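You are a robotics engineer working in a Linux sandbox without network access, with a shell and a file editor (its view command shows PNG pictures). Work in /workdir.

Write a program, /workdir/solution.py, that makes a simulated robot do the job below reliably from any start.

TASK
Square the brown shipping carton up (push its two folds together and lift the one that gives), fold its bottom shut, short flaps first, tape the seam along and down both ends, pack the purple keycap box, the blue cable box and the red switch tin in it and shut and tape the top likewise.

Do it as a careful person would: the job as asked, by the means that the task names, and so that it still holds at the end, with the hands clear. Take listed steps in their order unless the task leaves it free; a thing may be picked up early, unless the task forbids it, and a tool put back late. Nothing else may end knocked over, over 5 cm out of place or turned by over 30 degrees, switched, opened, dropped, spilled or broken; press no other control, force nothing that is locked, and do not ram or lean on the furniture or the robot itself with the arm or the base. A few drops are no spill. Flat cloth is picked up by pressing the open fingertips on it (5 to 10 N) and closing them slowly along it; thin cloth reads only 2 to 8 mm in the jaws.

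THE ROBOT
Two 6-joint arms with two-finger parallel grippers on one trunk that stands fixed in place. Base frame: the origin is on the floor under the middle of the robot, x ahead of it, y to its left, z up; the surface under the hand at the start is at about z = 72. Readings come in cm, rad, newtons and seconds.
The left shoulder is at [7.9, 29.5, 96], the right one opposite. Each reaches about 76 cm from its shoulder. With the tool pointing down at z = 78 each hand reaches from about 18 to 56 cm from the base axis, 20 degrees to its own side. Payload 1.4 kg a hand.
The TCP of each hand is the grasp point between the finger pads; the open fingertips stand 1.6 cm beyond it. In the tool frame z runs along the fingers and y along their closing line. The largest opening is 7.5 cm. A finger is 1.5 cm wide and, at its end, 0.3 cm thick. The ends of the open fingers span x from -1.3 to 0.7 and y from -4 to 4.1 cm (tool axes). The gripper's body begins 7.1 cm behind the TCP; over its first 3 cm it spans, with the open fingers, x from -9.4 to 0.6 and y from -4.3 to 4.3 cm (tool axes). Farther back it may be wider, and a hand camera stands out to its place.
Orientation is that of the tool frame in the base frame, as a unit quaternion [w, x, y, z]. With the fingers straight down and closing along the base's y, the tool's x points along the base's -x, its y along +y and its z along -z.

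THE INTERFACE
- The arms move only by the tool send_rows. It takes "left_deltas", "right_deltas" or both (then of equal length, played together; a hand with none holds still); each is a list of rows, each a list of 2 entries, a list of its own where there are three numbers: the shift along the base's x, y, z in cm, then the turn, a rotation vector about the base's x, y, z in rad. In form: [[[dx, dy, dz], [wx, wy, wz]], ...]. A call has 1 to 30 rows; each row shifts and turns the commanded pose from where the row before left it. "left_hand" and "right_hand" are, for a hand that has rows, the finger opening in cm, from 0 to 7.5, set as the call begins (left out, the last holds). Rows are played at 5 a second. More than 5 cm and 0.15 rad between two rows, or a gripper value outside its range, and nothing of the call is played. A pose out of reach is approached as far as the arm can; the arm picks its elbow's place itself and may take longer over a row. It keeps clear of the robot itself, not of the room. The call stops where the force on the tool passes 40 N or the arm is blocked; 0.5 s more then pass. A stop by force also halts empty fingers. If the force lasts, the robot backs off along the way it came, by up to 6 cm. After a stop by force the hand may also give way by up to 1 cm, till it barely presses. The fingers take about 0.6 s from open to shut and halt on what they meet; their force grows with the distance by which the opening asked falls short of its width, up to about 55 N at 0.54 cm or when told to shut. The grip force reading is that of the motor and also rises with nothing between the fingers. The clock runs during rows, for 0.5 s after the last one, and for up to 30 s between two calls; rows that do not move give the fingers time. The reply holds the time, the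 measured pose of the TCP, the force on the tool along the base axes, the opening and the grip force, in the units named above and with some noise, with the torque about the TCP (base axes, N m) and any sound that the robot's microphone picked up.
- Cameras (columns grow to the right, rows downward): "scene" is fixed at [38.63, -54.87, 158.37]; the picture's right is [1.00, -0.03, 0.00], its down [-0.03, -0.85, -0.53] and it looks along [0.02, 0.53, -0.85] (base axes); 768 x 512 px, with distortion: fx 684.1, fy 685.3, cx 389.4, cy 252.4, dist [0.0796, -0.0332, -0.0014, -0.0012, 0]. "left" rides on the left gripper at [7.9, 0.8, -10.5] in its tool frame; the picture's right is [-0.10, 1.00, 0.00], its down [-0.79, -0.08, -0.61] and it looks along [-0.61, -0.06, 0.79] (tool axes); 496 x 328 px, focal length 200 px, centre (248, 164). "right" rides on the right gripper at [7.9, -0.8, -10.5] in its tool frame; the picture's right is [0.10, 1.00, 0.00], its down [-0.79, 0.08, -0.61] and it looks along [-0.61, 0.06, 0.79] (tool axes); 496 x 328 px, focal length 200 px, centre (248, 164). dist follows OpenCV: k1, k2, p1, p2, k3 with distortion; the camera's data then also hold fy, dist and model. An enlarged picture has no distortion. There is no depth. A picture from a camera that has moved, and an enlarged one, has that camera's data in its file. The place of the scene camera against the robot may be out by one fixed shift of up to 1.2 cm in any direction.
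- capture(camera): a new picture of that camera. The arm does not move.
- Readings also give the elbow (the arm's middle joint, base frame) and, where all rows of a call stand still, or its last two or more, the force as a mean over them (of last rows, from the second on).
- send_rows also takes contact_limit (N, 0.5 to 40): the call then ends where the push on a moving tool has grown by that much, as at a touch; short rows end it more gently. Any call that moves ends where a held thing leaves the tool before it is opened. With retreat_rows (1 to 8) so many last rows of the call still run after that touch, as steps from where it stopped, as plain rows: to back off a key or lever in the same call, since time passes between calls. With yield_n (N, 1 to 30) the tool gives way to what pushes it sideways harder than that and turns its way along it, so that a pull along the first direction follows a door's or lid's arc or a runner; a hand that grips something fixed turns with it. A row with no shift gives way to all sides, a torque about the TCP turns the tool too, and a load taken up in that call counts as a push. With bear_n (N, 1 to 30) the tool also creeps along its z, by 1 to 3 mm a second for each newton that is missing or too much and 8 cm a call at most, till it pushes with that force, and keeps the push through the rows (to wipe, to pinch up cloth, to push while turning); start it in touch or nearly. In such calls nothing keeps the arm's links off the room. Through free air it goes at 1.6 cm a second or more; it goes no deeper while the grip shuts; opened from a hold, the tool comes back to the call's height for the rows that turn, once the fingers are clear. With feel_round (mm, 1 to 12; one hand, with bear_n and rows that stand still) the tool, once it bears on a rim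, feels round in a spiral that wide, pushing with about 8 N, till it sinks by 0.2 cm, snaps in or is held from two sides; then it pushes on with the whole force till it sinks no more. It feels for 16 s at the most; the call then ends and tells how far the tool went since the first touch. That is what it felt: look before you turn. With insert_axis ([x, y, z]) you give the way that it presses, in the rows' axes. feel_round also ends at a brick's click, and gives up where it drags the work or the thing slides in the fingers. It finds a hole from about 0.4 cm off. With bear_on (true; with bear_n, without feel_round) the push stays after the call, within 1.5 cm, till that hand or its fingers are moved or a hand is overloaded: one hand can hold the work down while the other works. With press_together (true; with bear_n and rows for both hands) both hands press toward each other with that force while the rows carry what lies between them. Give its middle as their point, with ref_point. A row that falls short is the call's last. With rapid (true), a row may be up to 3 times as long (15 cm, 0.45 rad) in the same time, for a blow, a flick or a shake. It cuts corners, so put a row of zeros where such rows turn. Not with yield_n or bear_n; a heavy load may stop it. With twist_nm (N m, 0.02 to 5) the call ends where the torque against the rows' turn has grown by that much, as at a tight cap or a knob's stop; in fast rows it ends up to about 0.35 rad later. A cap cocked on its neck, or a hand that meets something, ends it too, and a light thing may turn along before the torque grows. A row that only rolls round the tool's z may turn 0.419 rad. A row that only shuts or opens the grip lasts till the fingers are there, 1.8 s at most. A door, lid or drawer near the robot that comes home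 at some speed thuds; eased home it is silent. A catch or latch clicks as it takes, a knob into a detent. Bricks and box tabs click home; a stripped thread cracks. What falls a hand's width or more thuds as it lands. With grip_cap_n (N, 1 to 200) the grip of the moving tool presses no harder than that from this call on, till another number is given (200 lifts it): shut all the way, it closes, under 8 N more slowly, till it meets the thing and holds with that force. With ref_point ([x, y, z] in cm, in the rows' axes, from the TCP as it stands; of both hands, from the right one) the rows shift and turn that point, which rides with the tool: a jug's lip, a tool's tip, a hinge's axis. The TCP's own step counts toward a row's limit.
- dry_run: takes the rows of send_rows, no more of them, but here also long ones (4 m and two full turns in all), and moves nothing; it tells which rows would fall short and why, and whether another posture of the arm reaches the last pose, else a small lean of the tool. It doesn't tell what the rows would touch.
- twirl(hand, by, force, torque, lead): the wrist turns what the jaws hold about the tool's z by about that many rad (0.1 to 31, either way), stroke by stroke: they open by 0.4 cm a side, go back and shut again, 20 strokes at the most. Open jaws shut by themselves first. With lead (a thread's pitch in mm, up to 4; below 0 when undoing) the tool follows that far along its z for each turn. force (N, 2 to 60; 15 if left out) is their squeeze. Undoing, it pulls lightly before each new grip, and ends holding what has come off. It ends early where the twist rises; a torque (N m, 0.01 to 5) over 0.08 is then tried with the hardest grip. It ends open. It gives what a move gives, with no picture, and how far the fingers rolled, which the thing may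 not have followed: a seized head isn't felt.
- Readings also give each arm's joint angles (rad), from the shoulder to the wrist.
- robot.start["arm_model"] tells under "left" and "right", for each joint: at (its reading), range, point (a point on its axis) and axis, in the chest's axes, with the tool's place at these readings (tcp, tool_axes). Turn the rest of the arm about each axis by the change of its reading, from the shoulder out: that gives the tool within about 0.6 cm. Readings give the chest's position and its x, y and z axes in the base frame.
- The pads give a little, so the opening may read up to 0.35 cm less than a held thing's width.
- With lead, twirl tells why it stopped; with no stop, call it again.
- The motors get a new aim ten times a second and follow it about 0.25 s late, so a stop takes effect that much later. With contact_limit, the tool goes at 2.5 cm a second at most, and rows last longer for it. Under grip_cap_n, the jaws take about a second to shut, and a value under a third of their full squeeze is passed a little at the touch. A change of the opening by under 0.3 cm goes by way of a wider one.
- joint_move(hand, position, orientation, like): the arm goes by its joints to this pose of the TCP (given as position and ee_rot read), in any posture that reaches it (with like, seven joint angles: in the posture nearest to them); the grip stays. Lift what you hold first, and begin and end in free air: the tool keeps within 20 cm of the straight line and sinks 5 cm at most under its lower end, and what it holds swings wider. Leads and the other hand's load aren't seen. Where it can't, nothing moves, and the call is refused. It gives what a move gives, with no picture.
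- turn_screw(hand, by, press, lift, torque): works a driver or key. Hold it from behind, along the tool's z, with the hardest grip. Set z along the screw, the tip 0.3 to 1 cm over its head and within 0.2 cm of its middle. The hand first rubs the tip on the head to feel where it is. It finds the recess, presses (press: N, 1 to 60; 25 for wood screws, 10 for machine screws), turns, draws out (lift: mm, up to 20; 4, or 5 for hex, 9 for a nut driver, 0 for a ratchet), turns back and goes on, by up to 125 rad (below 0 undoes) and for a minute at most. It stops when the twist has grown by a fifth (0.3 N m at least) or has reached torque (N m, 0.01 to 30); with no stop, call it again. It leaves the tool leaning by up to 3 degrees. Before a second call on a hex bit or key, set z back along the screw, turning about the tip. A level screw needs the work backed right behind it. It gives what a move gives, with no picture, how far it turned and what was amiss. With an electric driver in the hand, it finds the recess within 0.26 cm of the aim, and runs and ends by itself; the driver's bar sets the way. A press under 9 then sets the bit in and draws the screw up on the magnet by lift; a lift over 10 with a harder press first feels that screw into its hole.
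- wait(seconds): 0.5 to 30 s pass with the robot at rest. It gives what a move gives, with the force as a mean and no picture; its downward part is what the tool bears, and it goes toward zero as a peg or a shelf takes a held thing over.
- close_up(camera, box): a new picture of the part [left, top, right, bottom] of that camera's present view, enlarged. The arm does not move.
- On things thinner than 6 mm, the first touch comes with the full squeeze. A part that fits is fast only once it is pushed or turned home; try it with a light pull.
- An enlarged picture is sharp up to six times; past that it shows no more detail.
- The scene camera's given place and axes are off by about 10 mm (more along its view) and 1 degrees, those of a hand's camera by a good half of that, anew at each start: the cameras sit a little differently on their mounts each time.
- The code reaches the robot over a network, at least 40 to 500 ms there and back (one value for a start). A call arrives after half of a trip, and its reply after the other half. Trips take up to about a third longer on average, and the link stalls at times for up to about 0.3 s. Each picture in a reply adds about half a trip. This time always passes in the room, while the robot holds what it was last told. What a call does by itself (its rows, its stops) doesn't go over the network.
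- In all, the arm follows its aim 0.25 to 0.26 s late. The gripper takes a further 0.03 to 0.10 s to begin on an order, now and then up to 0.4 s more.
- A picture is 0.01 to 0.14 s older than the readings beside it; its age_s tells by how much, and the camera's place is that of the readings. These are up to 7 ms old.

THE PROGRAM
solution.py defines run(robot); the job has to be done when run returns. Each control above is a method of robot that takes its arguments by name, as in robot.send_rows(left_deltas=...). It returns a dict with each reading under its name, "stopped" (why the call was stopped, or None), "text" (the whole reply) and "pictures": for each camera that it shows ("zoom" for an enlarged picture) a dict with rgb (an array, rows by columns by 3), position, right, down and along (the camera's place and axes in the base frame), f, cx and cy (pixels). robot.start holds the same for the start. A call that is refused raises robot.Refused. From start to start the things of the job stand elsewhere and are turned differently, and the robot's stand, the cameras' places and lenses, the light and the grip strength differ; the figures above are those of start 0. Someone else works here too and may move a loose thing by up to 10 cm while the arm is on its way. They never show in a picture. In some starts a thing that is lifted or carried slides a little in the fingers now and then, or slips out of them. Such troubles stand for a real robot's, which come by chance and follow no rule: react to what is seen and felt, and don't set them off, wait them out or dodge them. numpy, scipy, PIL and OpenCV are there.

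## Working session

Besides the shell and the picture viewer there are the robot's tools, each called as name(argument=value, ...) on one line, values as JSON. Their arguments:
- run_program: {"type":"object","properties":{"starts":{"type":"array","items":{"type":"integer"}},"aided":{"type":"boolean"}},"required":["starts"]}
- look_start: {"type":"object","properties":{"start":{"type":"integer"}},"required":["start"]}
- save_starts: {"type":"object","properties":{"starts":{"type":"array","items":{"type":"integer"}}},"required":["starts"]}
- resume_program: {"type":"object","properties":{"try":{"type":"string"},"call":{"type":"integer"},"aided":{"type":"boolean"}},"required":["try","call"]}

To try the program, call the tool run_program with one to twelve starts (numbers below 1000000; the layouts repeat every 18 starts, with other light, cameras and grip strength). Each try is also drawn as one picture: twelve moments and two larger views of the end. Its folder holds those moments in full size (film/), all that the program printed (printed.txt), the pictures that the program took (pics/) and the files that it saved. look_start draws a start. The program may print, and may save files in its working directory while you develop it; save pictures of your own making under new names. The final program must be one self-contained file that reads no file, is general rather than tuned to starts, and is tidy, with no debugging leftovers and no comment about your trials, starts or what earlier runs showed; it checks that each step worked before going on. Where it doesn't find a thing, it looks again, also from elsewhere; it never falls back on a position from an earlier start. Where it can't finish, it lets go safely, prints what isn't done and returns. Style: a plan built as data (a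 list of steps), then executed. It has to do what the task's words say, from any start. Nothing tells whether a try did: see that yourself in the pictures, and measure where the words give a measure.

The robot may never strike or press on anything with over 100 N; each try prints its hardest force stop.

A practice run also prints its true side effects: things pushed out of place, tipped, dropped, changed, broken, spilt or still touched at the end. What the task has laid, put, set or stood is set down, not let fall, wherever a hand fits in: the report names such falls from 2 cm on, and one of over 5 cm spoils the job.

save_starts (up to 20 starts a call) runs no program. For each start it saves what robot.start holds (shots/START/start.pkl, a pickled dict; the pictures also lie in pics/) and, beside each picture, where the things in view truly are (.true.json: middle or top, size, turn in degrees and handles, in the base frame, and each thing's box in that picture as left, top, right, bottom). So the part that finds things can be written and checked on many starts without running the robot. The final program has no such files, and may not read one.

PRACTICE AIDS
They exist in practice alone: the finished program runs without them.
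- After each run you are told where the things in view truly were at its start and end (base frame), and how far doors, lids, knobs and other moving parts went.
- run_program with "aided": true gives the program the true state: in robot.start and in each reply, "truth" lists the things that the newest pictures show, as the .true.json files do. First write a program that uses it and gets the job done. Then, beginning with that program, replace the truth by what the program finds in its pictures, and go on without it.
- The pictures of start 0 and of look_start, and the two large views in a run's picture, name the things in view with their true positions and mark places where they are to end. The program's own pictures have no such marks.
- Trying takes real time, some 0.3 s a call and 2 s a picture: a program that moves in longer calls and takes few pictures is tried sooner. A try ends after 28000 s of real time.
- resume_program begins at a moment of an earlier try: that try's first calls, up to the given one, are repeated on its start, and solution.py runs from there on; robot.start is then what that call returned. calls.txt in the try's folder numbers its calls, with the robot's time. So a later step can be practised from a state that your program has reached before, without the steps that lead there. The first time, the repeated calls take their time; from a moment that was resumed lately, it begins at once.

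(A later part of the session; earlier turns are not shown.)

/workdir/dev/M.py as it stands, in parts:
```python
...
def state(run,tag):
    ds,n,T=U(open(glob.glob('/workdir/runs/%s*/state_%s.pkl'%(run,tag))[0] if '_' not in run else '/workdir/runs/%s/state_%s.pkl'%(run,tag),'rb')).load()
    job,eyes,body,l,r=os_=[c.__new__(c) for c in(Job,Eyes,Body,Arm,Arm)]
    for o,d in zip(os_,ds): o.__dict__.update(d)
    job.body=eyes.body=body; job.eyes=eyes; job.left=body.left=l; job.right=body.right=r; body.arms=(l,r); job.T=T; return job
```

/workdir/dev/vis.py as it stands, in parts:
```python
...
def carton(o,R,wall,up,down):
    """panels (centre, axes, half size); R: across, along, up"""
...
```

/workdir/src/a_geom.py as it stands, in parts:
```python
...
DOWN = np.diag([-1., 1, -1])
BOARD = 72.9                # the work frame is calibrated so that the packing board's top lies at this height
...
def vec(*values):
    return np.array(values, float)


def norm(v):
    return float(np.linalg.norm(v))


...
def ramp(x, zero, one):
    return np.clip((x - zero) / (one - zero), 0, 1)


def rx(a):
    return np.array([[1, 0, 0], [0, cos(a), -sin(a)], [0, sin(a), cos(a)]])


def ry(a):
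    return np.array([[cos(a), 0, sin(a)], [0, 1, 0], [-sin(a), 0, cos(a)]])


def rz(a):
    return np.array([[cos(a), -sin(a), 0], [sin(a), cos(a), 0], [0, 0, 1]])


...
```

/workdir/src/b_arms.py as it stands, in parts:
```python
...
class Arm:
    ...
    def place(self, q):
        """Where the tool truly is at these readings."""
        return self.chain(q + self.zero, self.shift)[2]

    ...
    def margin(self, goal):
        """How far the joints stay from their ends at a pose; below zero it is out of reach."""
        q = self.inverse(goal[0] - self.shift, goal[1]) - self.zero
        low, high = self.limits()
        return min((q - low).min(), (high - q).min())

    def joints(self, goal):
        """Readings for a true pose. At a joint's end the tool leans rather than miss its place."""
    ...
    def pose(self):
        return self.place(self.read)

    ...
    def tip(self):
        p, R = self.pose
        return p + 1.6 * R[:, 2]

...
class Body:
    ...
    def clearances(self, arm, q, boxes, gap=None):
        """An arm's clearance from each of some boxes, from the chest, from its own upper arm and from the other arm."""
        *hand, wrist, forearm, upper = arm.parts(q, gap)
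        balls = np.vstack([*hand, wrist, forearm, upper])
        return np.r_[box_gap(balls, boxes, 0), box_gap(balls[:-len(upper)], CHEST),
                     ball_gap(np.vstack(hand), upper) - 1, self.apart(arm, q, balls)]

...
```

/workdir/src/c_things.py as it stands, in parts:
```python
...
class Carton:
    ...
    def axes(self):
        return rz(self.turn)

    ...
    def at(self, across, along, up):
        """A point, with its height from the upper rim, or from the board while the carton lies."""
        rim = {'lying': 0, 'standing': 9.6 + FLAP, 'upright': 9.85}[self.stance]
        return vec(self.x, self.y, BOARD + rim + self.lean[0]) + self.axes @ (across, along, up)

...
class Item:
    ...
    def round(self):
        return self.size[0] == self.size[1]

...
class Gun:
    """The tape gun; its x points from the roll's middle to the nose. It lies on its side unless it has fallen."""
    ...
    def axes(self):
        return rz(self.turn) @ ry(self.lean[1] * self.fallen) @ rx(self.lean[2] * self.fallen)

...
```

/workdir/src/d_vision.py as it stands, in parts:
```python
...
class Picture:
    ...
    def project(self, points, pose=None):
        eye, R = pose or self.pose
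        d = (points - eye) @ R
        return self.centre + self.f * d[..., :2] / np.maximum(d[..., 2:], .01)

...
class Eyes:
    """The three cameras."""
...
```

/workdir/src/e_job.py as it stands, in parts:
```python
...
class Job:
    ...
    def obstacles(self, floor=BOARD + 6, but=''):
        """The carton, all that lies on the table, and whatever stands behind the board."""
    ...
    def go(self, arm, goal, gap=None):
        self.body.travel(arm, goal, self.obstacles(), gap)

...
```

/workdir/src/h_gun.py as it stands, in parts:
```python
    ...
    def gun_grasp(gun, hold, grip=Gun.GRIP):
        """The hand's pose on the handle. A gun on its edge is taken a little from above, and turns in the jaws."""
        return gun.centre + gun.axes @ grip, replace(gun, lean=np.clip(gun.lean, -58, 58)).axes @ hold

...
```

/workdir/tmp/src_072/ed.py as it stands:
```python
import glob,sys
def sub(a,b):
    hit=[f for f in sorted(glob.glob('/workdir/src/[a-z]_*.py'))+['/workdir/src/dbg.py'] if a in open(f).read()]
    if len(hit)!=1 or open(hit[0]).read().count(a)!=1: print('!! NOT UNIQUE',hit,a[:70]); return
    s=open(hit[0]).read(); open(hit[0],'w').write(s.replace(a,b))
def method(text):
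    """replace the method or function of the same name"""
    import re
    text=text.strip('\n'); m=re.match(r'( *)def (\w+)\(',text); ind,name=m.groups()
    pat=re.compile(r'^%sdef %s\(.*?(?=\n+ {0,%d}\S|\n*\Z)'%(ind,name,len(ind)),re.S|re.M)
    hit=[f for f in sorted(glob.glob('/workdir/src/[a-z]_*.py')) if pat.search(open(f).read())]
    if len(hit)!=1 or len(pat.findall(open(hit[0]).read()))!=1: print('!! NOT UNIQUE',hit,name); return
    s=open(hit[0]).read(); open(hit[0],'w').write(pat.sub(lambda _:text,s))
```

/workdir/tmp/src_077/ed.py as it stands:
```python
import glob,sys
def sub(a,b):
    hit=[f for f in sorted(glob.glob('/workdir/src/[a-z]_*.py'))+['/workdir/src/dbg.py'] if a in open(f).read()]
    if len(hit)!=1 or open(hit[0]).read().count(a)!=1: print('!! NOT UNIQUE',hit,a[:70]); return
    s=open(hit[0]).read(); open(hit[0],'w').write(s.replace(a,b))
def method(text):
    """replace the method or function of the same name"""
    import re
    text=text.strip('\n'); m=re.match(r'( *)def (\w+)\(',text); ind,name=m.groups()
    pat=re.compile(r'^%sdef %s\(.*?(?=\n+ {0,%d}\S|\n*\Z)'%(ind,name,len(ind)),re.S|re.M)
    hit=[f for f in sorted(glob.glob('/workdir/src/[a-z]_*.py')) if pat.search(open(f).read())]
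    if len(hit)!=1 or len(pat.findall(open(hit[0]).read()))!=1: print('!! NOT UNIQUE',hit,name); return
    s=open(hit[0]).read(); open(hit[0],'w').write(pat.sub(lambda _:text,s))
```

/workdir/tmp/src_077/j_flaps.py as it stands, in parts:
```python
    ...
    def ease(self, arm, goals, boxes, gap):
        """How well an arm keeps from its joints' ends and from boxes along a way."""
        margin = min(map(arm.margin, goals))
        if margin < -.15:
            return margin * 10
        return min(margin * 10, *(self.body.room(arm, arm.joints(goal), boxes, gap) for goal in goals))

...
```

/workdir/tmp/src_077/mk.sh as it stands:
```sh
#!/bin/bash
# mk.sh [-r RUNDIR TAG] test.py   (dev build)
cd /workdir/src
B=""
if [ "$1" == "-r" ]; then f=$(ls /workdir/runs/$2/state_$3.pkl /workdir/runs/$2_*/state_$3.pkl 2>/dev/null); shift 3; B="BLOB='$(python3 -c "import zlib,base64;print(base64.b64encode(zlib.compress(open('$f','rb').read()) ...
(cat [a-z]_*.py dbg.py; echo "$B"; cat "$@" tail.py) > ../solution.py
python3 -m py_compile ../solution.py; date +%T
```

```bash
cd /workdir/src; cat e_job.py; cat m_plan.py; cat dbg.py; cat tail.py t1.py
```

```text
# ---------------------------------------------------------------- the job

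SHELF = vec(38, 28, BOARD)          # round here the things to pack wait, clear of the work on the carton
FOLD_AT = 44, -10, 2                # x, y and turn of the carton for folding its flaps
PACK_AT = 38.5, -1, -4              # the same for packing
OUT_OF_THE_WAY = (43, -8, 0), (42, -16, 10), (46, -2, 0), (36, -12, 0), (35, 5, 0)      # the same to get at an item beside it
TAPING_HOLD = ry(-20) @ rz(180) @ DOWN      # the hand in the axes of the gun while it tapes
ITEMS = (Item('purple keycap box', 'purple', (11.5, 5.2, 3.), -6.),
         Item('blue cable box', 'blue', (9., 5., 3.6), 6.),
         Item('red switch tin', 'red', (5.2, 5.2, 4.2), 0.))
BARE_BOTTOM = .18                   # so much less of the tin's outline is red when it stands on its lid


class Job:
    """What is known of the things, and the steps that work on them."""

    def __init__(self, robot):
        self.body = Body(robot)
        self.eyes = Eyes(self.body)
        self.left, self.right = self.body.arms
        self.board = self.carton = self.bare = self.taken_from = self.on_its_way = self.gun_home = self.gun_hold = None
        self.shapes = []                            # what else the carton may look like if the present step fails
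        self.handled = set()                        # names of the items that have been in a hand and may have fallen over
        self.gun = Gun(None, None, 0)
        self.items = {item.name: replace(item) for item in ITEMS}

    # ---- getting about

    def obstacles(self, floor=BOARD + 6, but=''):
        """The carton, all that lies on the table, and whatever stands behind the board."""
        boxes = [(vec(60, 0, floor - 50), np.eye(3), (100, 200, 50))]
        if self.board is not None:
            axes = rz(self.board[2])
            behind = vec(*self.board[:2], BOARD) + axes @ (X * 25 + ry(25) @ (10, 0, 15))
            boxes += [(behind, axes @ ry(25), (10, 24, 15))] + self.carton.boxes()
        things = [thing for thing in (self.gun, *self.items.values()) if thing.x is not None and thing.name != but]
        return stack(boxes + [box for thing in things for box in thing.bulk()])

    def go(self, arm, goal, gap=None):
        self.body.travel(arm, goal, self.obstacles(), gap)

    def stand_back(self):
        for arm in sorted(self.body.arms, key=lambda arm: -arm.pose[0][2]):
            self.go(arm, arm.away)

    # ---- calibration

    def viewpoints(self, arm, target, count):
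        """Postures that see the target with the wrist in as many different positions as can be."""
        rng, boxes, options = np.random.default_rng(1), self.obstacles(BOARD + 11), []
        for _ in range(4000):
            q = rng.uniform((-1.2, -.2, .7, -.2, -1.2, -1.9), (1.2, 1, 2.3, 1.4, 1.2, 1.9))
            R = arm.place(q)[1]
            pose = target - R @ (Eyes.SIGHT * rng.uniform(27, 36) + Eyes.LENS), R
            if (R @ Eyes.SIGHT)[2] < -.45 and arm.margin(pose) > .12 and len(options) < 150:
                q = arm.joints(pose)
                if self.body.room(arm, q, boxes) > 2:
                    options.append(q)
        chosen, information = [], np.eye(15)

        def gain(q):
            J, R = arm.jacobian(q), arm.place(q)[1]
            rows = np.block([[J[:3] * 1.75, np.eye(3), R, np.zeros((3, 3))], [J[3:], np.zeros((3, 6)), R]])
            return rows.T @ rows * 25
        for _ in range(min(count, len(options))):
            chosen.append(max(options, key=lambda q: np.linalg.slogdet(information + gain(q))[1]))
            information = information + gain(chosen[-1])
        return sorted(chosen, key=lambda q: q[5])

    def find_flat(self, picture):
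        """The rough x, y and turn of the flat carton in a picture; failing that, the hands look as well."""
        pictures, middle = [picture], vec(42, -15, BOARD)
        for arm in None, *self.body.arms:
            if arm:
                pictures.append(self.peer(arm, middle + Y * arm.sign * 10))
                self.go(arm, arm.away)
            self.eyes.learn_grey(pictures, middle)
            card = plan_view(pictures, 'card', middle, 60, BOARD + 1)
            score, *place = match(card, middle, rectangle(24.8, 36, 3), range(-60, 120, 3))
            if score > .5:
                return place
        raise Trouble('no flat carton in sight')

    def calibrate(self):
        """Find board and flat carton, and from many views of them the errors of joints and cameras."""
        body, eyes = self.body, self.eyes
        rest = {arm: arm.read for arm in body.arms}
        self.stand_back()
        pictures = [eyes.scene()]
        x, y, turn = self.find_flat(pictures[0])
        middle = vec(x, y, BOARD)
        plan = np.maximum(*(plan_view(pictures, tone, middle, 52, BOARD) for tone in ('board', 'card')))
        board = match(plan, middle, rectangle(44, 76, 5), range(-12, 13, 2))[1:]

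        def model(x):
            self.carton = Carton(*(x[:2] + rz(x[2])[:2, 1] * 7.5), x[2])
            self.board, eyes.scene_error = x[3:6], x[6:12] + np.r_[eyes.overview.given[1][2] * x[12], 0, 0, 0]
            for arm, errors in zip(body.arms, x[13:].reshape(2, 15)):
                arm.zero, arm.mount = np.radians(errors[:6]), errors[9:]
                arm.shift = errors[6:9] + Z * x[12] + arm.chain(rest[arm])[2][0] - arm.chain(rest[arm] + arm.zero)[2][0]
            return self.carton.boxes(), board_rim(*self.board), [eyes.true_pose(picture) for picture in fitted]
        guess = np.r_[x, y, turn, board, np.zeros(37)]
        arm_spread = [.6, .6, .8, 4, 1.7, .7] + [.4] * 3 + [.4, .4, .6, .5, .5, .5]
        spread = np.diag([2, 2, 3, 2.5, 3, 3, .9, .9, 1.3, .8, .8, .8, .3] + arm_spread * 2)
        fitted = pictures
        state = fit_edges(model, guess, spread, fitted)
        model(state.x)
        views = []
        for arm in body.arms:
            lags = [arm.friction]
            for q in self.viewpoints(arm, self.carton.centre, 8):
                self.body.travel(arm, arm.place(q), self.obstacles(BOARD + 9), 7.5)
                lags.append(arm.lag * arm.slip)
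                views.append(eyes.hand(arm))
            arm.friction = np.clip(np.mean(lags, axis=0), .003, .03)
            self.go(arm, arm.away)
        eyes.learn_grey(views, vec(*self.board[:2], BOARD))
        for picture in views:
            fitted = [picture]
            fit = fit_edges(model, state.x, state.spread * 1.15, fitted, spans=(36, 8), pitch=1.5)
            if fit.share > .6:
                state, pictures = fit, pictures + [picture]
        fitted = pictures
        fit = fit_edges(model, guess, spread, fitted, spans=(8, 6), start=state.x)
        model(fit.x)
        DEBUG_CAL(self, fit, pictures)
        if fit.share < .6 or min(sum(p.camera == arm.name for p in pictures) for arm in body.arms) < 4:
            raise Trouble('the cameras do not agree on where the carton lies')
        for arm in body.arms:
            arm.want = arm.place(arm.q)

    # ---- after a step has failed

    def let_go(self):
        """Take the push off both hands, back them out of the work and lay down what they hold."""
        body = self.body
        with suppress(Trouble):
            body.move({arm: arm.pose for arm in body.arms})
        for arm in body.arms:
            if arm.gap < 1.2:
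                arm.load = None
            if self.body.room(arm, arm.q, self.obstacles()) < 2:
                if arm.gap < 3 and not arm.load:
                    body.grip(arm, 4)
                with suppress(Trouble):
                    body.move({arm: self.way_out(arm)}, step=1.5)
        if self.right.load:
            self.put_gun()
        elif self.gun_hold or self.gun.fallen:
            self.gun, self.gun_hold = Gun(self.gun.x, self.gun.y, self.gun.turn, fallen=True), None
        if self.left.load:
            self.put_down(*self.taken_from)
        self.stand_back()

    def take_stock(self):
        """Look which of the shapes that the step may have left the carton in it has."""
        if self.carton is None:
            return
        above = vec(*self.carton.centre[:2], BOARD + 12)
        pictures = [self.eyes.scene(above, 90), self.peer(self.left, above)]
        self.stand_back()
        fits = [self.fit_carton(shape, self.silhouette_search(shape, pictures[0]), pictures, 10, 8)
                for shape in (self.carton, *self.shapes)]
        seen, fit = max(fits, key=lambda found: found[1].count * found[1].share ** 3)
        if fit.share > .6:
            self.carton = seen

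    def way_out(self, arm):
        """Short steps that take a hand ever farther from what is round it."""
        boxes, way = self.obstacles(BOARD), [arm.want]
        shifts = [unit(shift) * 2 for shift in np.mgrid[-1:2, -1:2, 0:2].reshape(3, -1).T if shift.any()]
        for _ in range(5):
            p, R = way[-1]
            way.append(max(((p + shift, R) for shift in [-R[:, 2] * 2, *shifts]),
                           key=lambda pose: min(self.ease(arm, [pose], boxes, None), 3) - (pose[0] - p) @ R[:, 2] / 3))
        return way[1:]


# ---------------------------------------------------------------- the plan

def closing(side):
    return [(f'bend the left short flap of the {side} in', Job.crease, LEFT_END),
            (f'bend the right short flap of the {side} in', Job.crease, RIGHT_END),
            (f'fold the short flaps of the {side} shut', Job.fold_ends),
            (f'fold the far long flap of the {side}', Job.fold_side, FAR_SIDE),
            (f'fold the near long flap of the {side}', Job.fold_side, NEAR_SIDE),
            (f'tape the {side}', Job.seal)]


PLAN = [('find the flat carton', Job.calibrate),
        ('find the tape gun and the things to pack', Job.survey),
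        ('make room on the board', Job.make_room),
        ('lay the tape gun ready', Job.turn_gun),
        ('square the carton up', Job.square),
        ('stand the carton bottom up', Job.stand),
        ('true the corners', Job.carry_by_ends, FOLD_AT),
        *closing('bottom'),
        ('turn the carton over', Job.turn_over),
        *[(f'pack the {item.name}', Job.pack, item.name) for item in ITEMS],
        *closing('top')]
TIDYING = [('put the tape gun back', Job.return_gun),
           ('take the hands away', Job.stand_back)]


def attempt(job, name, action, *arguments):
    """Do one step, with up to six tries. Tells whether it worked."""
    job.shapes = [job.carton] if job.carton else []
    for _ in range(6):
        try:
            action(job, *arguments)
            return True
        except Exception as trouble:
            print(f'Could not {name}: {trouble}')
            DEBUG_TROUBLE(job)
        for _ in range(3):
            try:
                job.let_go()
                job.take_stock()
                break
            except Exception as trouble:
                print(f'Could not get clear: {trouble}')
    return False


def run(robot):
    job = Job(robot)
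    undone = list(dropwhile(lambda step: attempt(job, *step), PLAN))
    undone += [step for step in TIDYING if not attempt(job, *step)]
    print('Not done: ' + '; '.join(name for name, *_ in undone) if undone else 'The carton is packed and taped.')
import pickle, base64, time, zlib
from PIL import Image
np.set_printoptions(precision=1,suppress=True,linewidth=190)
G=dict(n=0,k=0,T={},fresh=set(),last=None)
def DEBUG_FIT(pics,uv,sup,kinds): G['last']=(pics,uv,sup,kinds)
def overlay():
    pics,uvs,sup,kinds=G['last']; out=[]; k=0
    for pic,uv in zip(pics,uvs):
        im=(pic.rgb*(.65+.35*pic.free[...,None])).astype('uint8')
        for p in np.clip(uv,-99,9999):
            cv2.circle(im,tuple(np.rint(p*4).astype(int).tolist()),int(im.shape[1]/100),((0,255,0) if kinds[k] else (0,255,255)) if sup[k]>.4 else ((255,0,0) if kinds[k] else (255,0,255)),-1,shift=2); k+=1
        out.append(im)
    return out
def keep(name,*ims):
    for im in ims or overlay():
        G['k']+=1; Image.fromarray(getattr(im,'rgb',im)).save('v%03d_%s.jpg'%(G['k'],name),quality=90)
def DEBUG_CAL(job,fit,pics):
    say('cal',len(pics),'%.2f'%fit.share,fit.x[:6],fit.x[13:19],fit.x[28:34],truth()[:28])
_call=Body.call
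def call(self,name,**k):
    G['n']+=1; r=_call(self,name,**k); G['r']=r
    if 'truth' in r:
        G['fresh']=set()
        for t in r['truth']:
            n=t['name'].replace('brown shipping carton','c'); G['T'][n]=t; G['fresh'].add(n)
    if name=='send_rows':
        extra=[l for l in r['text'].split('\n') if not l.startswith(('clock','left_','right_','chest','stops so far','left joints allow','right joints allow','heard: rip'))]
        if extra: print('  [%d]'%G['n'],' | '.join(extra)[:300])
    return r
Body.call=call
def truth():
    T=G['T']; o=[]
    if 'c' not in T or 'c back wall' not in T: return ''
    f=lambda n:'' if n in G['fresh'] else '?'
    g=lambda n:('%d%s'%(T[n]['now'],f(n)) if n in T else '-')
    return 'T%s %s %d t%d w%s b %s t %s'%(f('c')+f('c back wall'),(vec(*T['c']['centre'])+T['c back wall']['centre'])/2,wrap(T['c']['yaw']+90,180),T['c']['tilt'],g('c back wall'),*[' '.join(g('c %s %s flap'%(w,e)) for w in('right','back','left','front')) for e in('bottom','top')])
def say(*a): print('#%d'%G['n'],*a)
def st(arm,tag=''): say(tag,arm.name[0],arm.pose[0],'err',arm.pose[0]-arm.want[0],np.degrees(rotvec(arm.pose[1]@arm.want[1].T)).round(0),'felt',arm.felt(arm.tip),'gap',arm.gap)
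def flat(o): return {k:v for k,v in o.__dict__.items() if k not in('body','eyes','left','right','robot','arms')}
class P(pickle.Pickler):
    def persistent_id(s,o): return o.__name__ if isinstance(o,type) and globals().get(o.__name__) is o else None
class U(pickle.Unpickler):
    def persistent_load(s,n): return globals()[n]
def dump(name,o):
    with open(name,'wb') as f: P(f).dump(o)
def save(job,tag):
    ov=job.eyes.overview; ov.rgb=ov.chroma=ov.free=None; ov.light=np.zeros(ov.light.shape,'uint8')
    dump('state_%s.pkl'%tag,([flat(o) for o in(job,job.eyes,job.body,job.left,job.right)],G['n'],G['T'])); say('SAVED',tag,'%ds'%time.process_time())
def begin(robot):
    if 'BLOB' not in globals(): return Job(robot)
    import io
    ds,G['n'],G['T']=U(io.BytesIO(zlib.decompress(base64.b64decode(BLOB)))).load()
    job,eyes,body,l,r=os_=[c.__new__(c) for c in(Job,Eyes,Body,Arm,Arm)]
    for o,d in zip(os_,ds): o.__dict__.update(d)
    job.body=eyes.body=body; job.eyes=eyes; job.left=body.left=l; job.right=body.right=r; body.arms=(l,r); body.robot=robot
    vars(job).setdefault('on_its_way',None); vars(job).setdefault('handled',set()); vars(job).setdefault('shapes',[]); body.call('wait',seconds=.5); return job
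def DEBUG_SPOT(thing,fit):
    t=G['T'].get(thing.name,G['T'].get('red '+thing.name,{}))
    if fit is None: say('spot',thing.name,'none'); return
    bad=fit.share<.75 or (t and norm(fit.x[:2]-vec(*t['centre'][:2])-(rz(t['yaw'])[:2,:2]@(3.25,.78) if 'gun' in thing.name else 0))>1.1)
    if bad or G.get('v'): say('spot',thing.name[:4],fit.x,'%.2f'%fit.share,fit.count,t.get('centre'),t.get('yaw')); keep(thing.name[:4])
def DEBUG_CARTON(c,fit,pics):
    say('see',c.centre,'%d w%d'%(c.turn,c.corner),c.flaps.round(),'%.2f'%fit.share,fit.count,truth()); keep('c%d'%G['n'])
def DEBUG_TROUBLE(job):
    import traceback,sys
    e=sys.exc_info()[1]; G.setdefault('tr',[]).append('#%d %s %s'%(G['n'],str(e)[:90],[(f.name,f.lineno) for f in traceback.extract_tb(e.__traceback__)[1:4]]))
    say('TROUBLE',G['tr'][-1],truth()); keep('fail%d'%G['n'],job.eyes.scene(vec(42,-10,BOARD),90),*map(job.eyes.hand,job.body.arms))
    if len(G['tr'])>=G.get('max',5): raise RuntimeError('too many troubles')
def steps(robot,first=0,last=99):
    import builtins,io
    log=open('log.txt','w'); real=builtins.print
    globals()['print']=lambda *a,**k:real(*a,file=log,flush=True)
    marks=[]
    try:
        job=G['job']=begin(robot)
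        for i,step in list(enumerate(PLAN+TIDYING))[first:last+1]:
            say('STEP',i,step[0])
            if not attempt(job,*step): real('GAVE UP',i,step[0]); break
            save(job,str(i)); marks.append('%d:%d'%(i,G['n']))
    finally:
        globals()['print']=real; real(*marks[-2:],'clock',G['r'].get('clock'),truth()); [real(t) for t in G.get('tr',[])]
_run=run
def run(robot):
    import traceback
    try: _run(robot)
    except Exception as e:
        print('FAIL #%d'%G['n'],repr(e),[(f.name,f.lineno) for f in traceback.extract_tb(e.__traceback__)[1:]],truth())
        if robot: keep('fail',*[robot.capture(camera=c)['pictures'][c]['rgb'] for c in('scene','left','right')])
def run(robot): G['max']=4; steps(robot)
```

```bash
cd /workdir/src; cat g_items.py; awk 'length>130 {print FILENAME": "FNR": "$0}' [a-z]_*.py
```

```text
    # ---- picking and placing the things to pack

    def surroundings(self, item):
        """What a hand must not touch while it handles an item."""
        return self.obstacles(BOARD - 1.5, item.name)

    def fits(self, arm, pose, boxes, spare=0):
        """Whether the open hand can be at a pose, and come to it from above or along its fingers."""
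        p, R = pose
        return (all(arm.margin((p + Z * up, R)) > .02 + spare / 8 for up in (0, 3))
                and all(self.body.room(arm, arm.joints((p + shift, R)), boxes, 7.5) > .4 + spare / 2
                        for shift in (0, Z * 3, Z * 6, R[:, 2] * -7)))

    @staticmethod
    def holding(item, grasp):
        """The hand's pose for a grasp: its turn, its leans along and across the item, its offset and its depth."""
        turn, along, across, offset, depth = grasp
        axes = rz(item.turn * (not item.round) + turn)
        return tip(item.centre + axes @ (-offset, across / 50, item.size[2] / 2 - depth), axes @ rx(across) @ ry(along) @ DOWN)[:2]

    def packing_grasps(self, item):
        """Shallow grasps near one end with the camera raised, with which the hand fits into the carton."""
        return [(turn, 4, 0, max(item.size[0] / 2 - 2.6, 0), 1.7) for turn in range(0, 360, 30 if item.round else 180)]

    def any_grasps(self, item):
        """Grasps in the middle, those with a level closing line first."""
        return sorted(((turn, along, across, 0, 2.2) for turn in range(0, 360, 30 if item.round else 180)
                       for along in range(-40, 31, 10) for across in range(-32, 33, 8 if item.round else 4)),
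                      key=lambda grasp: abs(grasp[1]) + 6 * abs(grasp[2]))

    def usable(self, item, grasps, spare=0):
        boxes = self.surroundings(item)
        return (grasp for grasp in grasps if self.fits(self.left, self.holding(item, grasp), boxes, spare))

    def pick(self, item, grasps):
        """Take an item with the left hand and lift it a little. Gives the grasp that was used."""
        arm, body = self.left, self.body

        def hovers():
            nonlocal grasp
            grasp = next(self.usable(item, grasps, .5), None) or next(self.usable(item, grasps), None)
            if grasp is None:
                raise Trouble(f'no way to take the {item.name}')
            p, R = self.holding(item, grasp)
            return {arm: (p - R[:, 2] * back, R)}
        grasp = None
        for back in 7, 3.8:
            self.approach(lambda: self.find(item), hovers, 7.5)
        p, R = self.holding(item, grasp)
        body.move({arm: (p - R[:, 2] * 2.8, R)})
        body.settle(arm)
        body.move({arm: (p, R)}, step=.5)
        st(arm, grasp)
        if arm.pose[0][2] > p[2] + .3:
            body.settle(arm)
            st(arm)
        self.handled.add(item.name)
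        body.shut(arm, 24)
        self.check_grip(arm, item.size[1], item.name)
        ball = min(item.size) / 2
        spots = np.mgrid[-1:2, -1:2:2, -1:2:2].reshape(3, -1).T * (vec(*item.size) / 2 - ball) @ rz(item.turn).T + item.centre
        arm.load = 1., (item.centre - p) @ R, np.c_[(spots - p) @ R, np.full(12, ball)]
        self.taken_from = p, R
        body.move({arm: (p - R[:, 2] * 6, R)}, step=1.5)
        self.check_grip(arm, item.size[1], item.name)
        return grasp

    def put_down(self, p, R):
        """Set down what the left hand holds, with the hand at this pose."""
        arm, body = self.left, self.body
        body.travel(arm, (p + Z * 6, R), self.obstacles(BOARD + 3.5))
        body.move({arm: (p + Z * 1.5, R)}, step=1.5)
        body.move({arm: (p, R, -Z * 2)}, step=.4)
        arm.load = None
        body.grip(arm, 7.5)
        body.move({arm: (p - R[:, 2] * 8, R)})

    def check_grip(self, arm, width, name, give=.7):
        if not -give < arm.gap - width < 1.2:
            raise Trouble(f'the {name} is not in the hand')

    def shelf_places(self, item):
        """An item as it would lie at each level, bare place clear of the work, the nearest first."""
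        others = self.obstacles(BOARD - 10, item.name)
        options = sorted(np.mgrid[26:53:2, 20:46:1.5, 0:360:90].reshape(3, -1).T,
                         key=lambda place: norm(place[:2] - (item.x, item.y)) / 3 - abs(place[0] - SHELF[0]))
        nearest = self.board[0] - 21, self.opening_place()[1] + 36
        for x, y, turn in options:
            points = np.mgrid[-1:1.1:.25, -1:1.1:.5, 0:1].reshape(3, -1).T * item.size / 2 @ rz(turn).T + (x, y, BOARD)
            inside = self.inside_board(points)
            cells = np.rint(((points - (x, y, 0)) * 1.3 + (x, y, 0) - SHELF)[:, :2] * 3).astype(int) + len(self.bare) // 2
            level, on_board = inside.max() < -1, np.median(inside) > 1.8
            cluttered = (self.bare[tuple(cells.T)] < .05) & (inside < -2)
            if (level or on_board) and (points.min(0)[:2] > nearest).all() and cluttered.mean() < .05 \
                    and box_gap(np.c_[points + Z, np.zeros(len(points))], others) > 3.5:
                yield replace(item, x=x, y=y, turn=turn, lean=vec(-.9 * level, 0, 0))

    def ready(self, item, spare=0):
        """Whether an item lies clear of the work and can be taken for packing."""
        edge = min(centre[1] - np.abs(axes[1]) @ half for centre, axes, half in item.boxes())
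        return edge > self.opening_place()[1] + 34 and any(self.usable(item, self.packing_grasps(item), spare))

    def set_aside(self, item):
        """Move an item to where it is out of the way and can be taken for packing."""
        arm = self.left
        turn, along, across, offset, depth = self.pick(item, self.any_grasps(item))
        boxes, load, arm.load = self.surroundings(item), arm.load, None
        for there in self.shelf_places(item):
            pose = self.holding(there, (turn + there.turn * item.round, along, across / 2, offset, depth))
            if arm.margin(pose) > .1 and self.fits(arm, pose, boxes) and self.ready(there, 1):
                break
        else:
            there, pose = item, self.taken_from
        arm.load = load
        self.put_down(*pose)
        vars(item).update(vars(there))
        self.find(item)

    def make_room(self):
        """Set the things to pack aside, the nearest first."""
        for item in sorted(self.items.values(), key=lambda item: item.x):
            if not self.ready(item):
                self.set_aside(item)
        for item in self.items.values():
            if not self.ready(item):
                raise Trouble(f'the {item.name} could not be set aside')
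        self.stand_back()

f_see.py: 63:         self.go(arm, max(((point + offset - R @ Eyes.LENS, R) for R in turns), key=lambda pose: self.ease(arm, [pose], boxes, 7.5)), 7.5)
g_items.py: 19:         return tip(item.centre + axes @ (-offset, across / 50, item.size[2] / 2 - depth), axes @ rx(across) @ ry(along) @ DOWN)[:2]
i_square.py: 82:             say(round(force), carton.local(left.tip), carton.local(right.tip), right.felt(right.tip), '%.2f' % right.lag[4], truth()[:40])
j_flaps.py: 97:                 goals[arm] = tip(middle + fold @ (Z * reach - inward * (off + .3)), R, fold @ inward * force * ramp(angle, 10, 40))
k_tape.py: 58:             say('%.1f %.1f %d' % (along, up, nose), at, (right.felt(self.roller()) @ carton.axes).round(), *re.findall(r'rip|snap', G['r']['text'].partition('heard:')[2].split('\n')[0]))
k_tape.py: 132:         pixels = picture.project(np.array([[carton.at(across, along * arm.sign, up) for across in (0, -5.3, 5.3)] for along, up in line]))
l_pack.py: 7:         return {arm: tip(vec(*place[:2], BOARD + height) + axes[:, 1] * arm.sign * (10.9 + out), R, -axes[:, 1] * arm.sign * force)
l_pack.py: 62:                        key=lambda option: min(self.ease(arm, [pose(up, *option)], boxes, 6), 1.6) - norm((option - last) / (30, 150)))
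l_pack.py: 69:         points = np.array([self.carton.at(a, b, item.size[2] - 9.1) for a in np.arange(-7, 7.1, .5) for b in np.arange(-10, 10.1, .5)])
```

```bash
cd /workdir/src; sed -n 1,110p f_see.py; sed -n 88,100p j_flaps.py; sed -n 124,137p k_tape.py; sed -n 1,10p l_pack.py; sed -n 52,74p l_pack.py
```

```text
    # ---- finding things

    def pictures(self, point, width):
        """Pictures of the cameras that have a point in view."""
        def shows(arm):
            p, R = arm.pose
            way = (point - p) @ R - Eyes.LENS
            return norm(way) < 50 and unit(way) @ Eyes.SIGHT > .6
        return [self.eyes.scene(point, width)] + [self.eyes.hand(arm) for arm in self.body.arms if shows(arm)]

    def inside_board(self, points):
        return ((22, 38) - np.abs((np.atleast_2d(points)[:, :2] - self.board[:2]) @ rz(self.board[2])[:2, :2])).min(1)

    def ground(self, place):
        """The height from the board's top at which a thing rests."""
        return float(np.interp(self.inside_board(place)[0], (-4, -.3, 0), (-.9, -.1, 0)))

    def fit_thing(self, thing, places, pictures):
        """An item or the gun as it best fits pictures near any of these places, and the share of its edges that show."""
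        def placed(x):
            return replace(thing, x=x[0], y=x[1], turn=x[2], lean=x[3:])
        if thing is not self.gun and thing.size[0] == thing.size[2]:
            places = [(x, y, turn + more) for x, y, turn in places for more in range(0, 180, 30)]
        fits = [self.eyes.locate(lambda x: placed(x).boxes(), np.r_[place, self.ground(place), 0, 0], (1, 1, 7, .07, 1, 1),
                                 pictures, tone=thing.tone, spans=(28, 7), pitch=.5) for place in places]
        best = max(fits, key=lambda fit: fit.share * min(fit.count, 40), default=None)
        DEBUG_SPOT(thing, best)
        return (placed(best.x), best.share) if best and best.count >= 20 else (thing, 0)

    def spot(self, thing, pictures, middle, reach):
        """Look for an item or the gun round a place in these pictures; tells whether it is there."""
        for picture in pictures:
            eye = picture.pose[0]
            if self.carton.corner < 150 and norm((self.carton.centre - eye)[:2]) < norm((middle - eye)[:2]):
                picture.hide(np.pad(self.carton.corners(), ((0, 0), (0, 1))), .5)
        plan = plan_view(pictures, thing.tone, middle, reach, BOARD + (4.5 if thing is self.gun else 2.5))
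        places = [] if thing.x is None else [(thing.x, thing.y, thing.turn)]
        if thing is self.gun:
            places.append(match(plan, middle, gun_shape, range(0, 360, 6))[1:])
        else:
            places += [place for place in blobs(plan, middle, thing.size[0] * thing.size[1])
                       if box_gap(np.array([[*place[:2], BOARD + 3, 0]]), stack(self.gun.bulk())) > 2]
        seen, share = self.fit_thing(thing, places, pictures)
        if thing.name in self.handled and share < .85:
            fits = (seen, share), self.fit_thing(thing.tipped(), places, pictures)
            say('tipped?', thing.name, '%.2f %.2f' % (share, fits[1][1]))
            seen, share = max(((item, shown + BARE_BOTTOM * item.round) for item, shown in fits), key=lambda fit: fit[1])
        if share >= .6:
            vars(thing).update(vars(seen))
        return share >= .6

    def peer(self, arm, point):
        """A hand's picture of a point from high up, on the arm's own side of it."""
        out = point - arm.base
        R = rz(bearing(out)) @ ry(-np.clip((norm(out[:2]) - 45) * 1.2, -10, 30)) @ DOWN
        self.go(arm, (point - R @ (Eyes.SIGHT * 34 + Eyes.LENS), R), 7.5)
        return self.eyes.hand(arm)

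    def look_from(self, arm, point, offset):
        """A hand's picture of a point from so far off it, with the wrist rolled as suits the arm."""
        boxes = self.obstacles()
        turns = [frame(-offset, Z) @ rz(roll) @ frame(Eyes.SIGHT, X).T for roll in range(-180, 180, 15)]
        self.go(arm, max(((point + offset - R @ Eyes.LENS, R) for R in turns), key=lambda pose: self.ease(arm, [pose], boxes, 7.5)), 7.5)
        return self.eyes.hand(arm)

    def find(self, thing):
        """Locate an item or the gun: where it was last seen, else all over the board. Gives how far it had moved."""
        if thing is self.gun and thing.fallen:
            return self.find_fallen_gun()
        known = thing.x is not None
        last = thing.centre if known else vec(*self.board[:2], BOARD) + Y * (-28 if thing is self.gun else 28)
        if not (known and self.spot(thing, self.pictures(last, 60), last, 24)):
            arm = self.right if thing is self.gun else self.left
            for point in last, last + X * 8, last - X * 8, last - Y * arm.sign * 20, last - Y * arm.sign * 35:
                if self.spot(thing, [self.peer(arm, point), self.eyes.scene()], point, 32):
                    break
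            else:
                raise Trouble(f'the {thing.name} is not to be seen')
        return norm(thing.centre - last)

    def find_fallen_gun(self):
        """Locate the gun in whatever stance a fall has left it. Gives how far it had moved."""
        gun, last = self.gun, self.gun.centre
        if gun.lean.any() and gun_likeness(vec((gun.x, gun.y, gun.turn, *gun.lean)), self.pictures(last, 60), .01)[0] > .3:
            return 0
        for middle in vec(48, last[1] + 2, BOARD), vec(42, last[1] + 22, BOARD):
            pictures = [self.peer(self.right, middle + shift) for shift in (-Y * 14, -X * 10, Y * 14)]
            x = gun_search(pictures, middle)[0]
            pictures += [self.peer(self.right, vec(min(x[0], 56), x[1] + aside, BOARD + 3)) for aside in (5, -10)]
            x, likeness = gun_search(pictures, middle)
            say('fallen', x, '%.2f' % likeness); keep('fallen', *pictures)
            if likeness > .42:
                self.gun = gun = Gun(*x[:3], x[3:], True)
                gun.fallen = gun.axes[2, 2] < .97
                return norm(gun.centre - last)
        raise Trouble('the tape gun is not to be seen')

    def survey(self):
        """Find the gun, the things to pack and the bare table left of the work."""
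        self.find(self.gun)
        self.go(self.right, self.right.away)
        middle = vec(*self.board[:2], BOARD) + Y * 30
        pictures = [self.eyes.scene(middle, 80)] + [self.peer(self.left, at) for at in (SHELF, SHELF + X * 14, middle + X * 8)]
        for item in self.items.values():
            if not self.spot(item, pictures, middle, 32):
                self.find(item)
        self.bare = cv2.medianBlur(plan_view(pictures, 'bare', SHELF, 30, BOARD - .5), 5)
        keep('survey', *pictures)

    @staticmethod
        """Press both short flaps down at once, well past level so that they stay nearly shut."""
        body = self.body

        def fingers(angle, off=.7, reach=6, force=0):
            carton, goals = self.carton, {}
            for arm, i in (self.left, LEFT_END), (self.right, RIGHT_END):
                middle, axis, inward = carton.hinge(i)
                fold = spin(axis * angle)
                R = carton.axes @ ry(-5) @ rx(-arm.sign * np.interp(angle, (0, 60), (32, 42))) @ rz(-90 * arm.sign) @ DOWN
                goals[arm] = tip(middle + fold @ (Z * reach - inward * (off + .3)), R, fold @ inward * force * ramp(angle, 10, 40))
            return goals

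        def sweep(angles, force, step):
            raise Trouble('the strip does not cover the seam and both ends')

    def taped(self, arm, side):
        """Whether a hand's camera, looking from a side, sees tape on its half of the seam and down its end."""
        carton = self.carton
        picture = self.look_from(arm, carton.at(0, 10.5 * arm.sign, -3), carton.axes @ unit(side) * 22)
        self.go(arm, arm.away)
        line = [(along, CARD) for along in (1, 3, 5, 7, 9)] + [(10.5, -down) for down in (1.5, 2.5, 3.7)]
        pixels = picture.project(np.array([[carton.at(across, along * arm.sign, up) for across in (0, -5.3, 5.3)] for along, up in line]))
        warm = np.where(picture.sample(picture.free, pixels) > .9, picture.sample(cv2.split(picture.chroma)[0], pixels), np.nan)
        contrast = warm[:, 0] - np.fmin(warm[:, 1], warm[:, 2])
        say('taped', arm.name, contrast * 10); keep('tape', picture)
        return (contrast > .2).sum() > 4 and not (contrast < .2).any()

    # ---- moving the carton between both hands

    def clamp(self, place, height, force, out=0, roll=0):
        """Goals with the open left fingers and the shut right ones on the end walls of a carton at a place."""
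        axes, lean = rz(place[2]), np.interp(roll, (0, 60, 90, 120, 180), (35, 0, 0, -30, -38))
        holds = {self.left: axes @ ry(roll) @ rx(lean) @ frame(-Y, -Z), self.right: rz(-15) @ rx(-35) @ frame(Y, Z) @ rz(-135)}
        return {arm: tip(vec(*place[:2], BOARD + height) + axes[:, 1] * arm.sign * (10.9 + out), R, -axes[:, 1] * arm.sign * force)
                for arm, R in holds.items()}

    def close_in(self, height):
        arm, carton, boxes = self.left, self.carton, stack(self.carton.boxes()[0::3] + self.carton.boxes()[1::3])
        lowest = max(BOARD + 3.5, BOARD + 1.6 + item.size[2] - depth) - carton.at(0, 0, 0)[2]

        def pose(up, across, pitch):
            low = ramp(up, lowest + 10, lowest + 3)
            return tip(carton.at(across, item.slot * (.5 + low / 2), up),
                       carton.axes @ rx(12 * np.sign(item.slot) * low) @ ry(pitch) @ DOWN)
        way, last = [], vec(-3.5, 4)
        for up in np.linspace(lowest, 12.5, 10):
            last = max(last + np.mgrid[-1:1.1:1 / 3, -9:4:3].reshape(2, -1).T,
                       key=lambda option: min(self.ease(arm, [pose(up, *option)], boxes, 6), 1.6) - norm((option - last) / (30, 150)))
            way.append(pose(up, *last))
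        return way[::-1]

    def packed(self, item):
        """Whether the left hand, from above, sees an item's colour through the carton's mouth."""
        picture = self.peer(self.left, self.carton.centre)
        points = np.array([self.carton.at(a, b, item.size[2] - 9.1) for a in np.arange(-7, 7.1, .5) for b in np.arange(-10, 10.1, .5)])
        area = picture.sample(picture.tones[item.tone] * picture.free, picture.project(points)).sum() / 4
        say(item.tone, area); keep('in', picture)
        return area > 5

    def free(self, item):
```

```bash
cd /workdir/src; cat > /tmp/e.py <<'E'
from ed import *
sub("""        self.go(arm, max(((point + offset - R @ Eyes.LENS, R) for R in turns), key=lambda pose: self.ease(arm, [pose], boxes, 7.5)), 7.5)
""","""        poses = [(point + offset - R @ Eyes.LENS, R) for R in turns]
        self.go(arm, max(poses, key=lambda pose: self.ease(arm, [pose], boxes, 7.5)), 7.5)
""")
sub("""        return tip(item.centre + axes @ (-offset, across / 50, item.size[2] / 2 - depth), axes @ rx(across) @ ry(along) @ DOWN)[:2]
""","""        point = item.centre + axes @ (-offset, across / 50, item.size[2] / 2 - depth)
        return tip(point, axes @ rx(across) @ ry(along) @ DOWN)[:2]
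""")
sub("""                goals[arm] = tip(middle + fold @ (Z * reach - inward * (off + .3)), R, fold @ inward * force * ramp(angle, 10, 40))
""","""                push = fold @ inward * force * ramp(angle, 10, 40)
                goals[arm] = tip(middle + fold @ (Z * reach - inward * (off + .3)), R, push)
""")
sub("""        pixels = picture.project(np.array([[carton.at(across, along * arm.sign, up) for across in (0, -5.3, 5.3)] for along, up in line]))
""","""        points = [[carton.at(across, along * arm.sign, up) for across in (0, -5.3, 5.3)] for along, up in line]
        pixels = picture.project(np.array(points))
""")
sub("""        return {arm: tip(vec(*place[:2], BOARD + height) + axes[:, 1] * arm.sign * (10.9 + out), R, -axes[:, 1] * arm.sign * force)
                for arm, R in holds.items()}
""","""        middle, along = vec(*place[:2], BOARD + height), axes[:, 1]
        return {arm: tip(middle + along * arm.sign * (10.9 + out), R, -along * arm.sign * force) for arm, R in holds.items()}
""")
sub("""            last = max(last + np.mgrid[-1:1.1:1 / 3, -9:4:3].reshape(2, -1).T,
                       key=lambda option: min(self.ease(arm, [pose(up, *option)], boxes, 6), 1.6) - norm((option - last) / (30, 150)))
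""","""            last = max(last + np.mgrid[-1:1.1:1 / 3, -9:4:3].reshape(2, -1).T,
                       key=lambda new: min(self.ease(arm, [pose(up, *new)], boxes, 6), 1.6) - norm((new - last) / (30, 150)))
""")
sub("""        points = np.array([self.carton.at(a, b, item.size[2] - 9.1) for a in np.arange(-7, 7.1, .5) for b in np.arange(-10, 10.1, .5)])
""","""        points = np.array([self.carton.at(across, along, item.size[2] - 9.1)
                           for across in np.arange(-7, 7.1, .5) for along in np.arange(-10, 10.1, .5)])
""")
E
PYTHONPATH=.:$PYTHONPATH python3 /tmp/e.py; sed -n 110,167p f_see.py
./mk.sh t1.py; cd /workdir; cat > /tmp/q.py <<'E'
import sys; sys.path.insert(0,'dev')
from M import *
job=state('077_start227',21); job.carton=replace(job.carton,x=45.2,y=-16,turn=45); job.left.q=job.left.rest; t=job.gun; r=job.right
for x in ((49.2,-53.5,109.6,2.8,-20.1,-120.2),(48.5,-54.1,128.8,2.6,-22.8,-92.1),(55,-49.6,128,2.7,-21.2,-100.8),(45.6,-46.3,109.7,2.6,52.2,-96.6),(60.1,-58.6,100,2.,-22,-95)):
    job.gun=Gun(*x[:3],vec(*x[3:]),True); table=job.obstacles(BOARD-1,Gun.name)
    H=[ry(lean) @ rz(flip) @ DOWN for flip in (0, 180) for lean in (0, -10, -20, 15,30)]
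    print(x)
    print('  ease',[round(job.ease(r,[job.gun_grasp(job.gun,h)],table,6),1) for h in H])
    print('  easeT',[round(job.ease(r,[job.gun_grasp(t,h)],table,6),1) for h in H])
    print('  marg',[round(r.margin(job.gun_grasp(job.gun,h)),2) for h in H])
    h=max(H,key=lambda h:job.ease(r,[job.gun_grasp(job.gun,h),job.gun_grasp(t,h)],table,6))
    print('  clear',job.body.clearances(r,r.joints(job.gun_grasp(job.gun,h)),table,6))
E
python3 /tmp/q.py
```

```text
    @staticmethod
    def silhouette_search(carton, picture):
        """The place and turn, far round the last known ones, at which a carton best covers the brown in a picture."""
        brown = cv2.resize((picture.tones['card'] - .5) * picture.free, None, fx=.2, fy=.2, interpolation=cv2.INTER_AREA)
        origin = vec(carton.x, carton.y, 0)
        corners = carton.corners() - origin

        def cover(change):
            mask = np.zeros_like(brown)
            pixels = picture.project(corners @ rz(change[2]).T + origin + (*change[:2], 0)) / 5
            cv2.fillConvexPoly(mask, cv2.convexHull(np.rint(pixels).astype('int32')), 1)
            return (mask * brown).sum()
        return max(np.mgrid[-14:15:2, -14:15:2, -36:37:12].reshape(3, -1).T, key=cover) + carton.place

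    def fit_carton(self, carton, place, pictures, flaps, corner):
        """Fit a carton near a place to pictures, with so much doubt about the angles of flaps and corner."""
        def shaped(x):
            return replace(carton, x=x[0], y=x[1], turn=x[2], corner=x[3], flaps=x[4:8], lean=x[8:])
        flaps = np.broadcast_to(flaps, 4) * (carton.stance != 'lying') + .5
        fit = self.eyes.locate(lambda x: shaped(x).boxes(), np.r_[place, carton.corner, carton.flaps, 0, 0, 0],
                               np.r_[1.2, 1.2, 5, corner, flaps, .15, .3, .3], pictures)
        DEBUG_CARTON(shaped(fit.x), fit, pictures)
        return shaped(fit.x), fit

    def see_carton(self, flaps=0., corner=1.5):
        """Locate the carton, farther round and with the hands away if need be. Gives how far it had moved."""
        carton = self.carton
        for attempt, enough in enumerate((.7, .67, .6)):
            if attempt == 2:
                self.stand_back()
            pictures = self.pictures(carton.centre, 90 if attempt else 62)
            place = self.silhouette_search(carton, pictures[0]) if attempt else carton.place
            seen, fit = self.fit_carton(carton, place, pictures, np.add(flaps, 8 if attempt else 2), corner)
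            if fit.share > enough and fit.count > 30:
                self.carton = seen
                return seen.off(carton.place)
        raise Trouble('the carton is not as it should be')

    def reach(self, goals, gap):
        """Bring the hands to poses, one after the other."""
        body = self.body
        for arm in sorted(goals, key=lambda arm: -body.apart(arm, arm.joints(goals[arm]))):
            if body.apart(arm, arm.joints(goals[arm])) < 0:
                self.go(body.other(arm), body.other(arm).away)
            self.go(arm, goals[arm], gap[arm] if isinstance(gap, dict) else gap)

    def approach(self, look, hovers, gap):
        """Bring the hands to hovers() and look again, until the thing has stayed where it was."""
        self.reach(hovers(), gap)
        for _ in range(4):
            moved = look()
            self.reach(hovers(), gap)
            if moved < 1.5:
                return
        raise Trouble('the thing does not stay where it is')

14:52:25
(49.2, -53.5, 109.6, 2.8, -20.1, -120.2)
  ease [np.float64(-3.9), np.float64(-7.4), np.float64(-10.5), np.float64(-0.5), np.float64(1.3), np.float64(-2.0), np.float64(-4.9), np.float64(-4.9), np.float64(2.5), np.float64(2.5)]
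  easeT [np.float64(2.0), np.float64(1.9), np.float64(1.9), np.float64(1.9), np.float64(1.9), np.float64(2.0), np.float64(1.9), np.float64(1.9), np.float64(1.9), np.float64(1.9)]
  marg [np.float64(-0.39), np.float64(-0.74), np.float64(-1.05), np.float64(-0.05), np.float64(0.13), np.float64(-0.2), np.float64(-0.49), np.float64(-0.49), np.float64(0.57), np.float64(0.91)]
  clear [ 2.5 25.9 22.4 22.7 25.3 36.  31.2 31.5 27.5 27.7 32.2 22.2 22.3 25.2 21.  24.6 48.6]
(48.5, -54.1, 128.8, 2.6, -22.8, -92.1)
  ease [np.float64(-9.8), np.float64(-9.1), np.float64(-6.6), np.float64(-5.3), np.float64(-2.1), np.float64(-4.9), np.float64(-4.9), np.float64(-5.6), np.float64(-4.9), np.float64(2.1)]
  easeT [np.float64(2.0), np.float64(1.9), np.float64(1.9), np.float64(1.9), np.float64(1.9), np.float64(2.0), np.float64(1.9), np.float64(1.9), np.float64(1.9), np.float64(1.9)]
  marg [np.float64(-0.98), np.float64(-0.91), np.float64(-0.66), np.float64(-0.53), np.float64(-0.21), np.float64(-0.49), np.float64(-0.49), np.float64(-0.56), np.float64(-0.49), np.float64(0.39)]
  clear [ 2.1 22.4 24.7 25.  27.5 38.1 33.4 33.6 27.4 27.6 32.2 24.6 24.6 27.4 22.4 19.3 48.5]
(55, -49.6, 128, 2.7, -21.2, -100.8)
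  ease [np.float64(-6.8), np.float64(-10.3), np.float64(-8.3), np.float64(-2.7), np.float64(-0.3), np.float64(-4.9), np.float64(-4.9), np.float64(-4.9), np.float64(-4.9), np.float64(2.4)]
  easeT [np.float64(2.0), np.float64(1.9), np.float64(1.9), np.float64(1.9), np.float64(1.9), np.float64(2.0), np.float64(1.9), np.float64(1.9), np.float64(1.9), np.float64(1.9)]
  marg [np.float64(-0.68), np.float64(-1.03), np.float64(-0.83), np.float64(-0.27), np.float64(-0.03), np.float64(-0.49), np.float64(-0.49), np.float64(-0.49), np.float64(-0.49), np.float64(0.39)]
  clear [ 2.4 15.6 19.8 20.1 23.1 31.9 27.5 28.3 27.1 27.4 32.  19.8 19.9 23.2 22.9 21.2 48.4]
(45.6, -46.3, 109.7, 2.6, 52.2, -96.6)
  ease [np.float64(-6.4), np.float64(-7.6), np.float64(-9.0), np.float64(-5.3), np.float64(-7.6), np.float64(5.5), np.float64(7.4), np.float64(8.9), np.float64(-0.6), np.float64(-5.9)]
  easeT [np.float64(2.0), np.float64(1.9), np.float64(1.9), np.float64(1.9), np.float64(1.9), np.float64(2.0), np.float64(1.9), np.float64(1.9), np.float64(1.9), np.float64(1.9)]
  marg [np.float64(-0.64), np.float64(-0.76), np.float64(-0.9), np.float64(-0.53), np.float64(-0.76), np.float64(0.55), np.float64(0.74), np.float64(0.89), np.float64(-0.06), np.float64(-0.59)]
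  clear [ 9.6 27.6 17.6 17.8 20.4 29.9 25.1 27.1 26.8 22.3 24.1 17.3 17.4 20.1  9.3 20.9 48.3]
(60.1, -58.6, 100, 2.0, -22, -95)
  ease [np.float64(0.8), np.float64(-4.9), np.float64(-4.9), np.float64(1.6), np.float64(1.6), np.float64(-4.9), np.float64(-4.9), np.float64(-4.9), np.float64(-4.9), np.float64(1.6)]
  easeT [np.float64(2.0), np.float64(1.9), np.float64(1.9), np.float64(1.9), np.float64(1.9), np.float64(2.0), np.float64(1.9), np.float64(1.9), np.float64(1.9), np.float64(1.9)]
  marg [np.float64(0.08), np.float64(-0.49), np.float64(-0.49), np.float64(0.25), np.float64(0.34), np.float64(-0.49), np.float64(-0.49), np.float64(-0.49), np.float64(-0.49), np.float64(0.27)]
  clear [ 1.6 19.6 25.2 25.5 28.4 37.4 32.1 32.7 27.  27.2 31.8 25.1 25.1 28.4 23.5 26.7 48.2]
```

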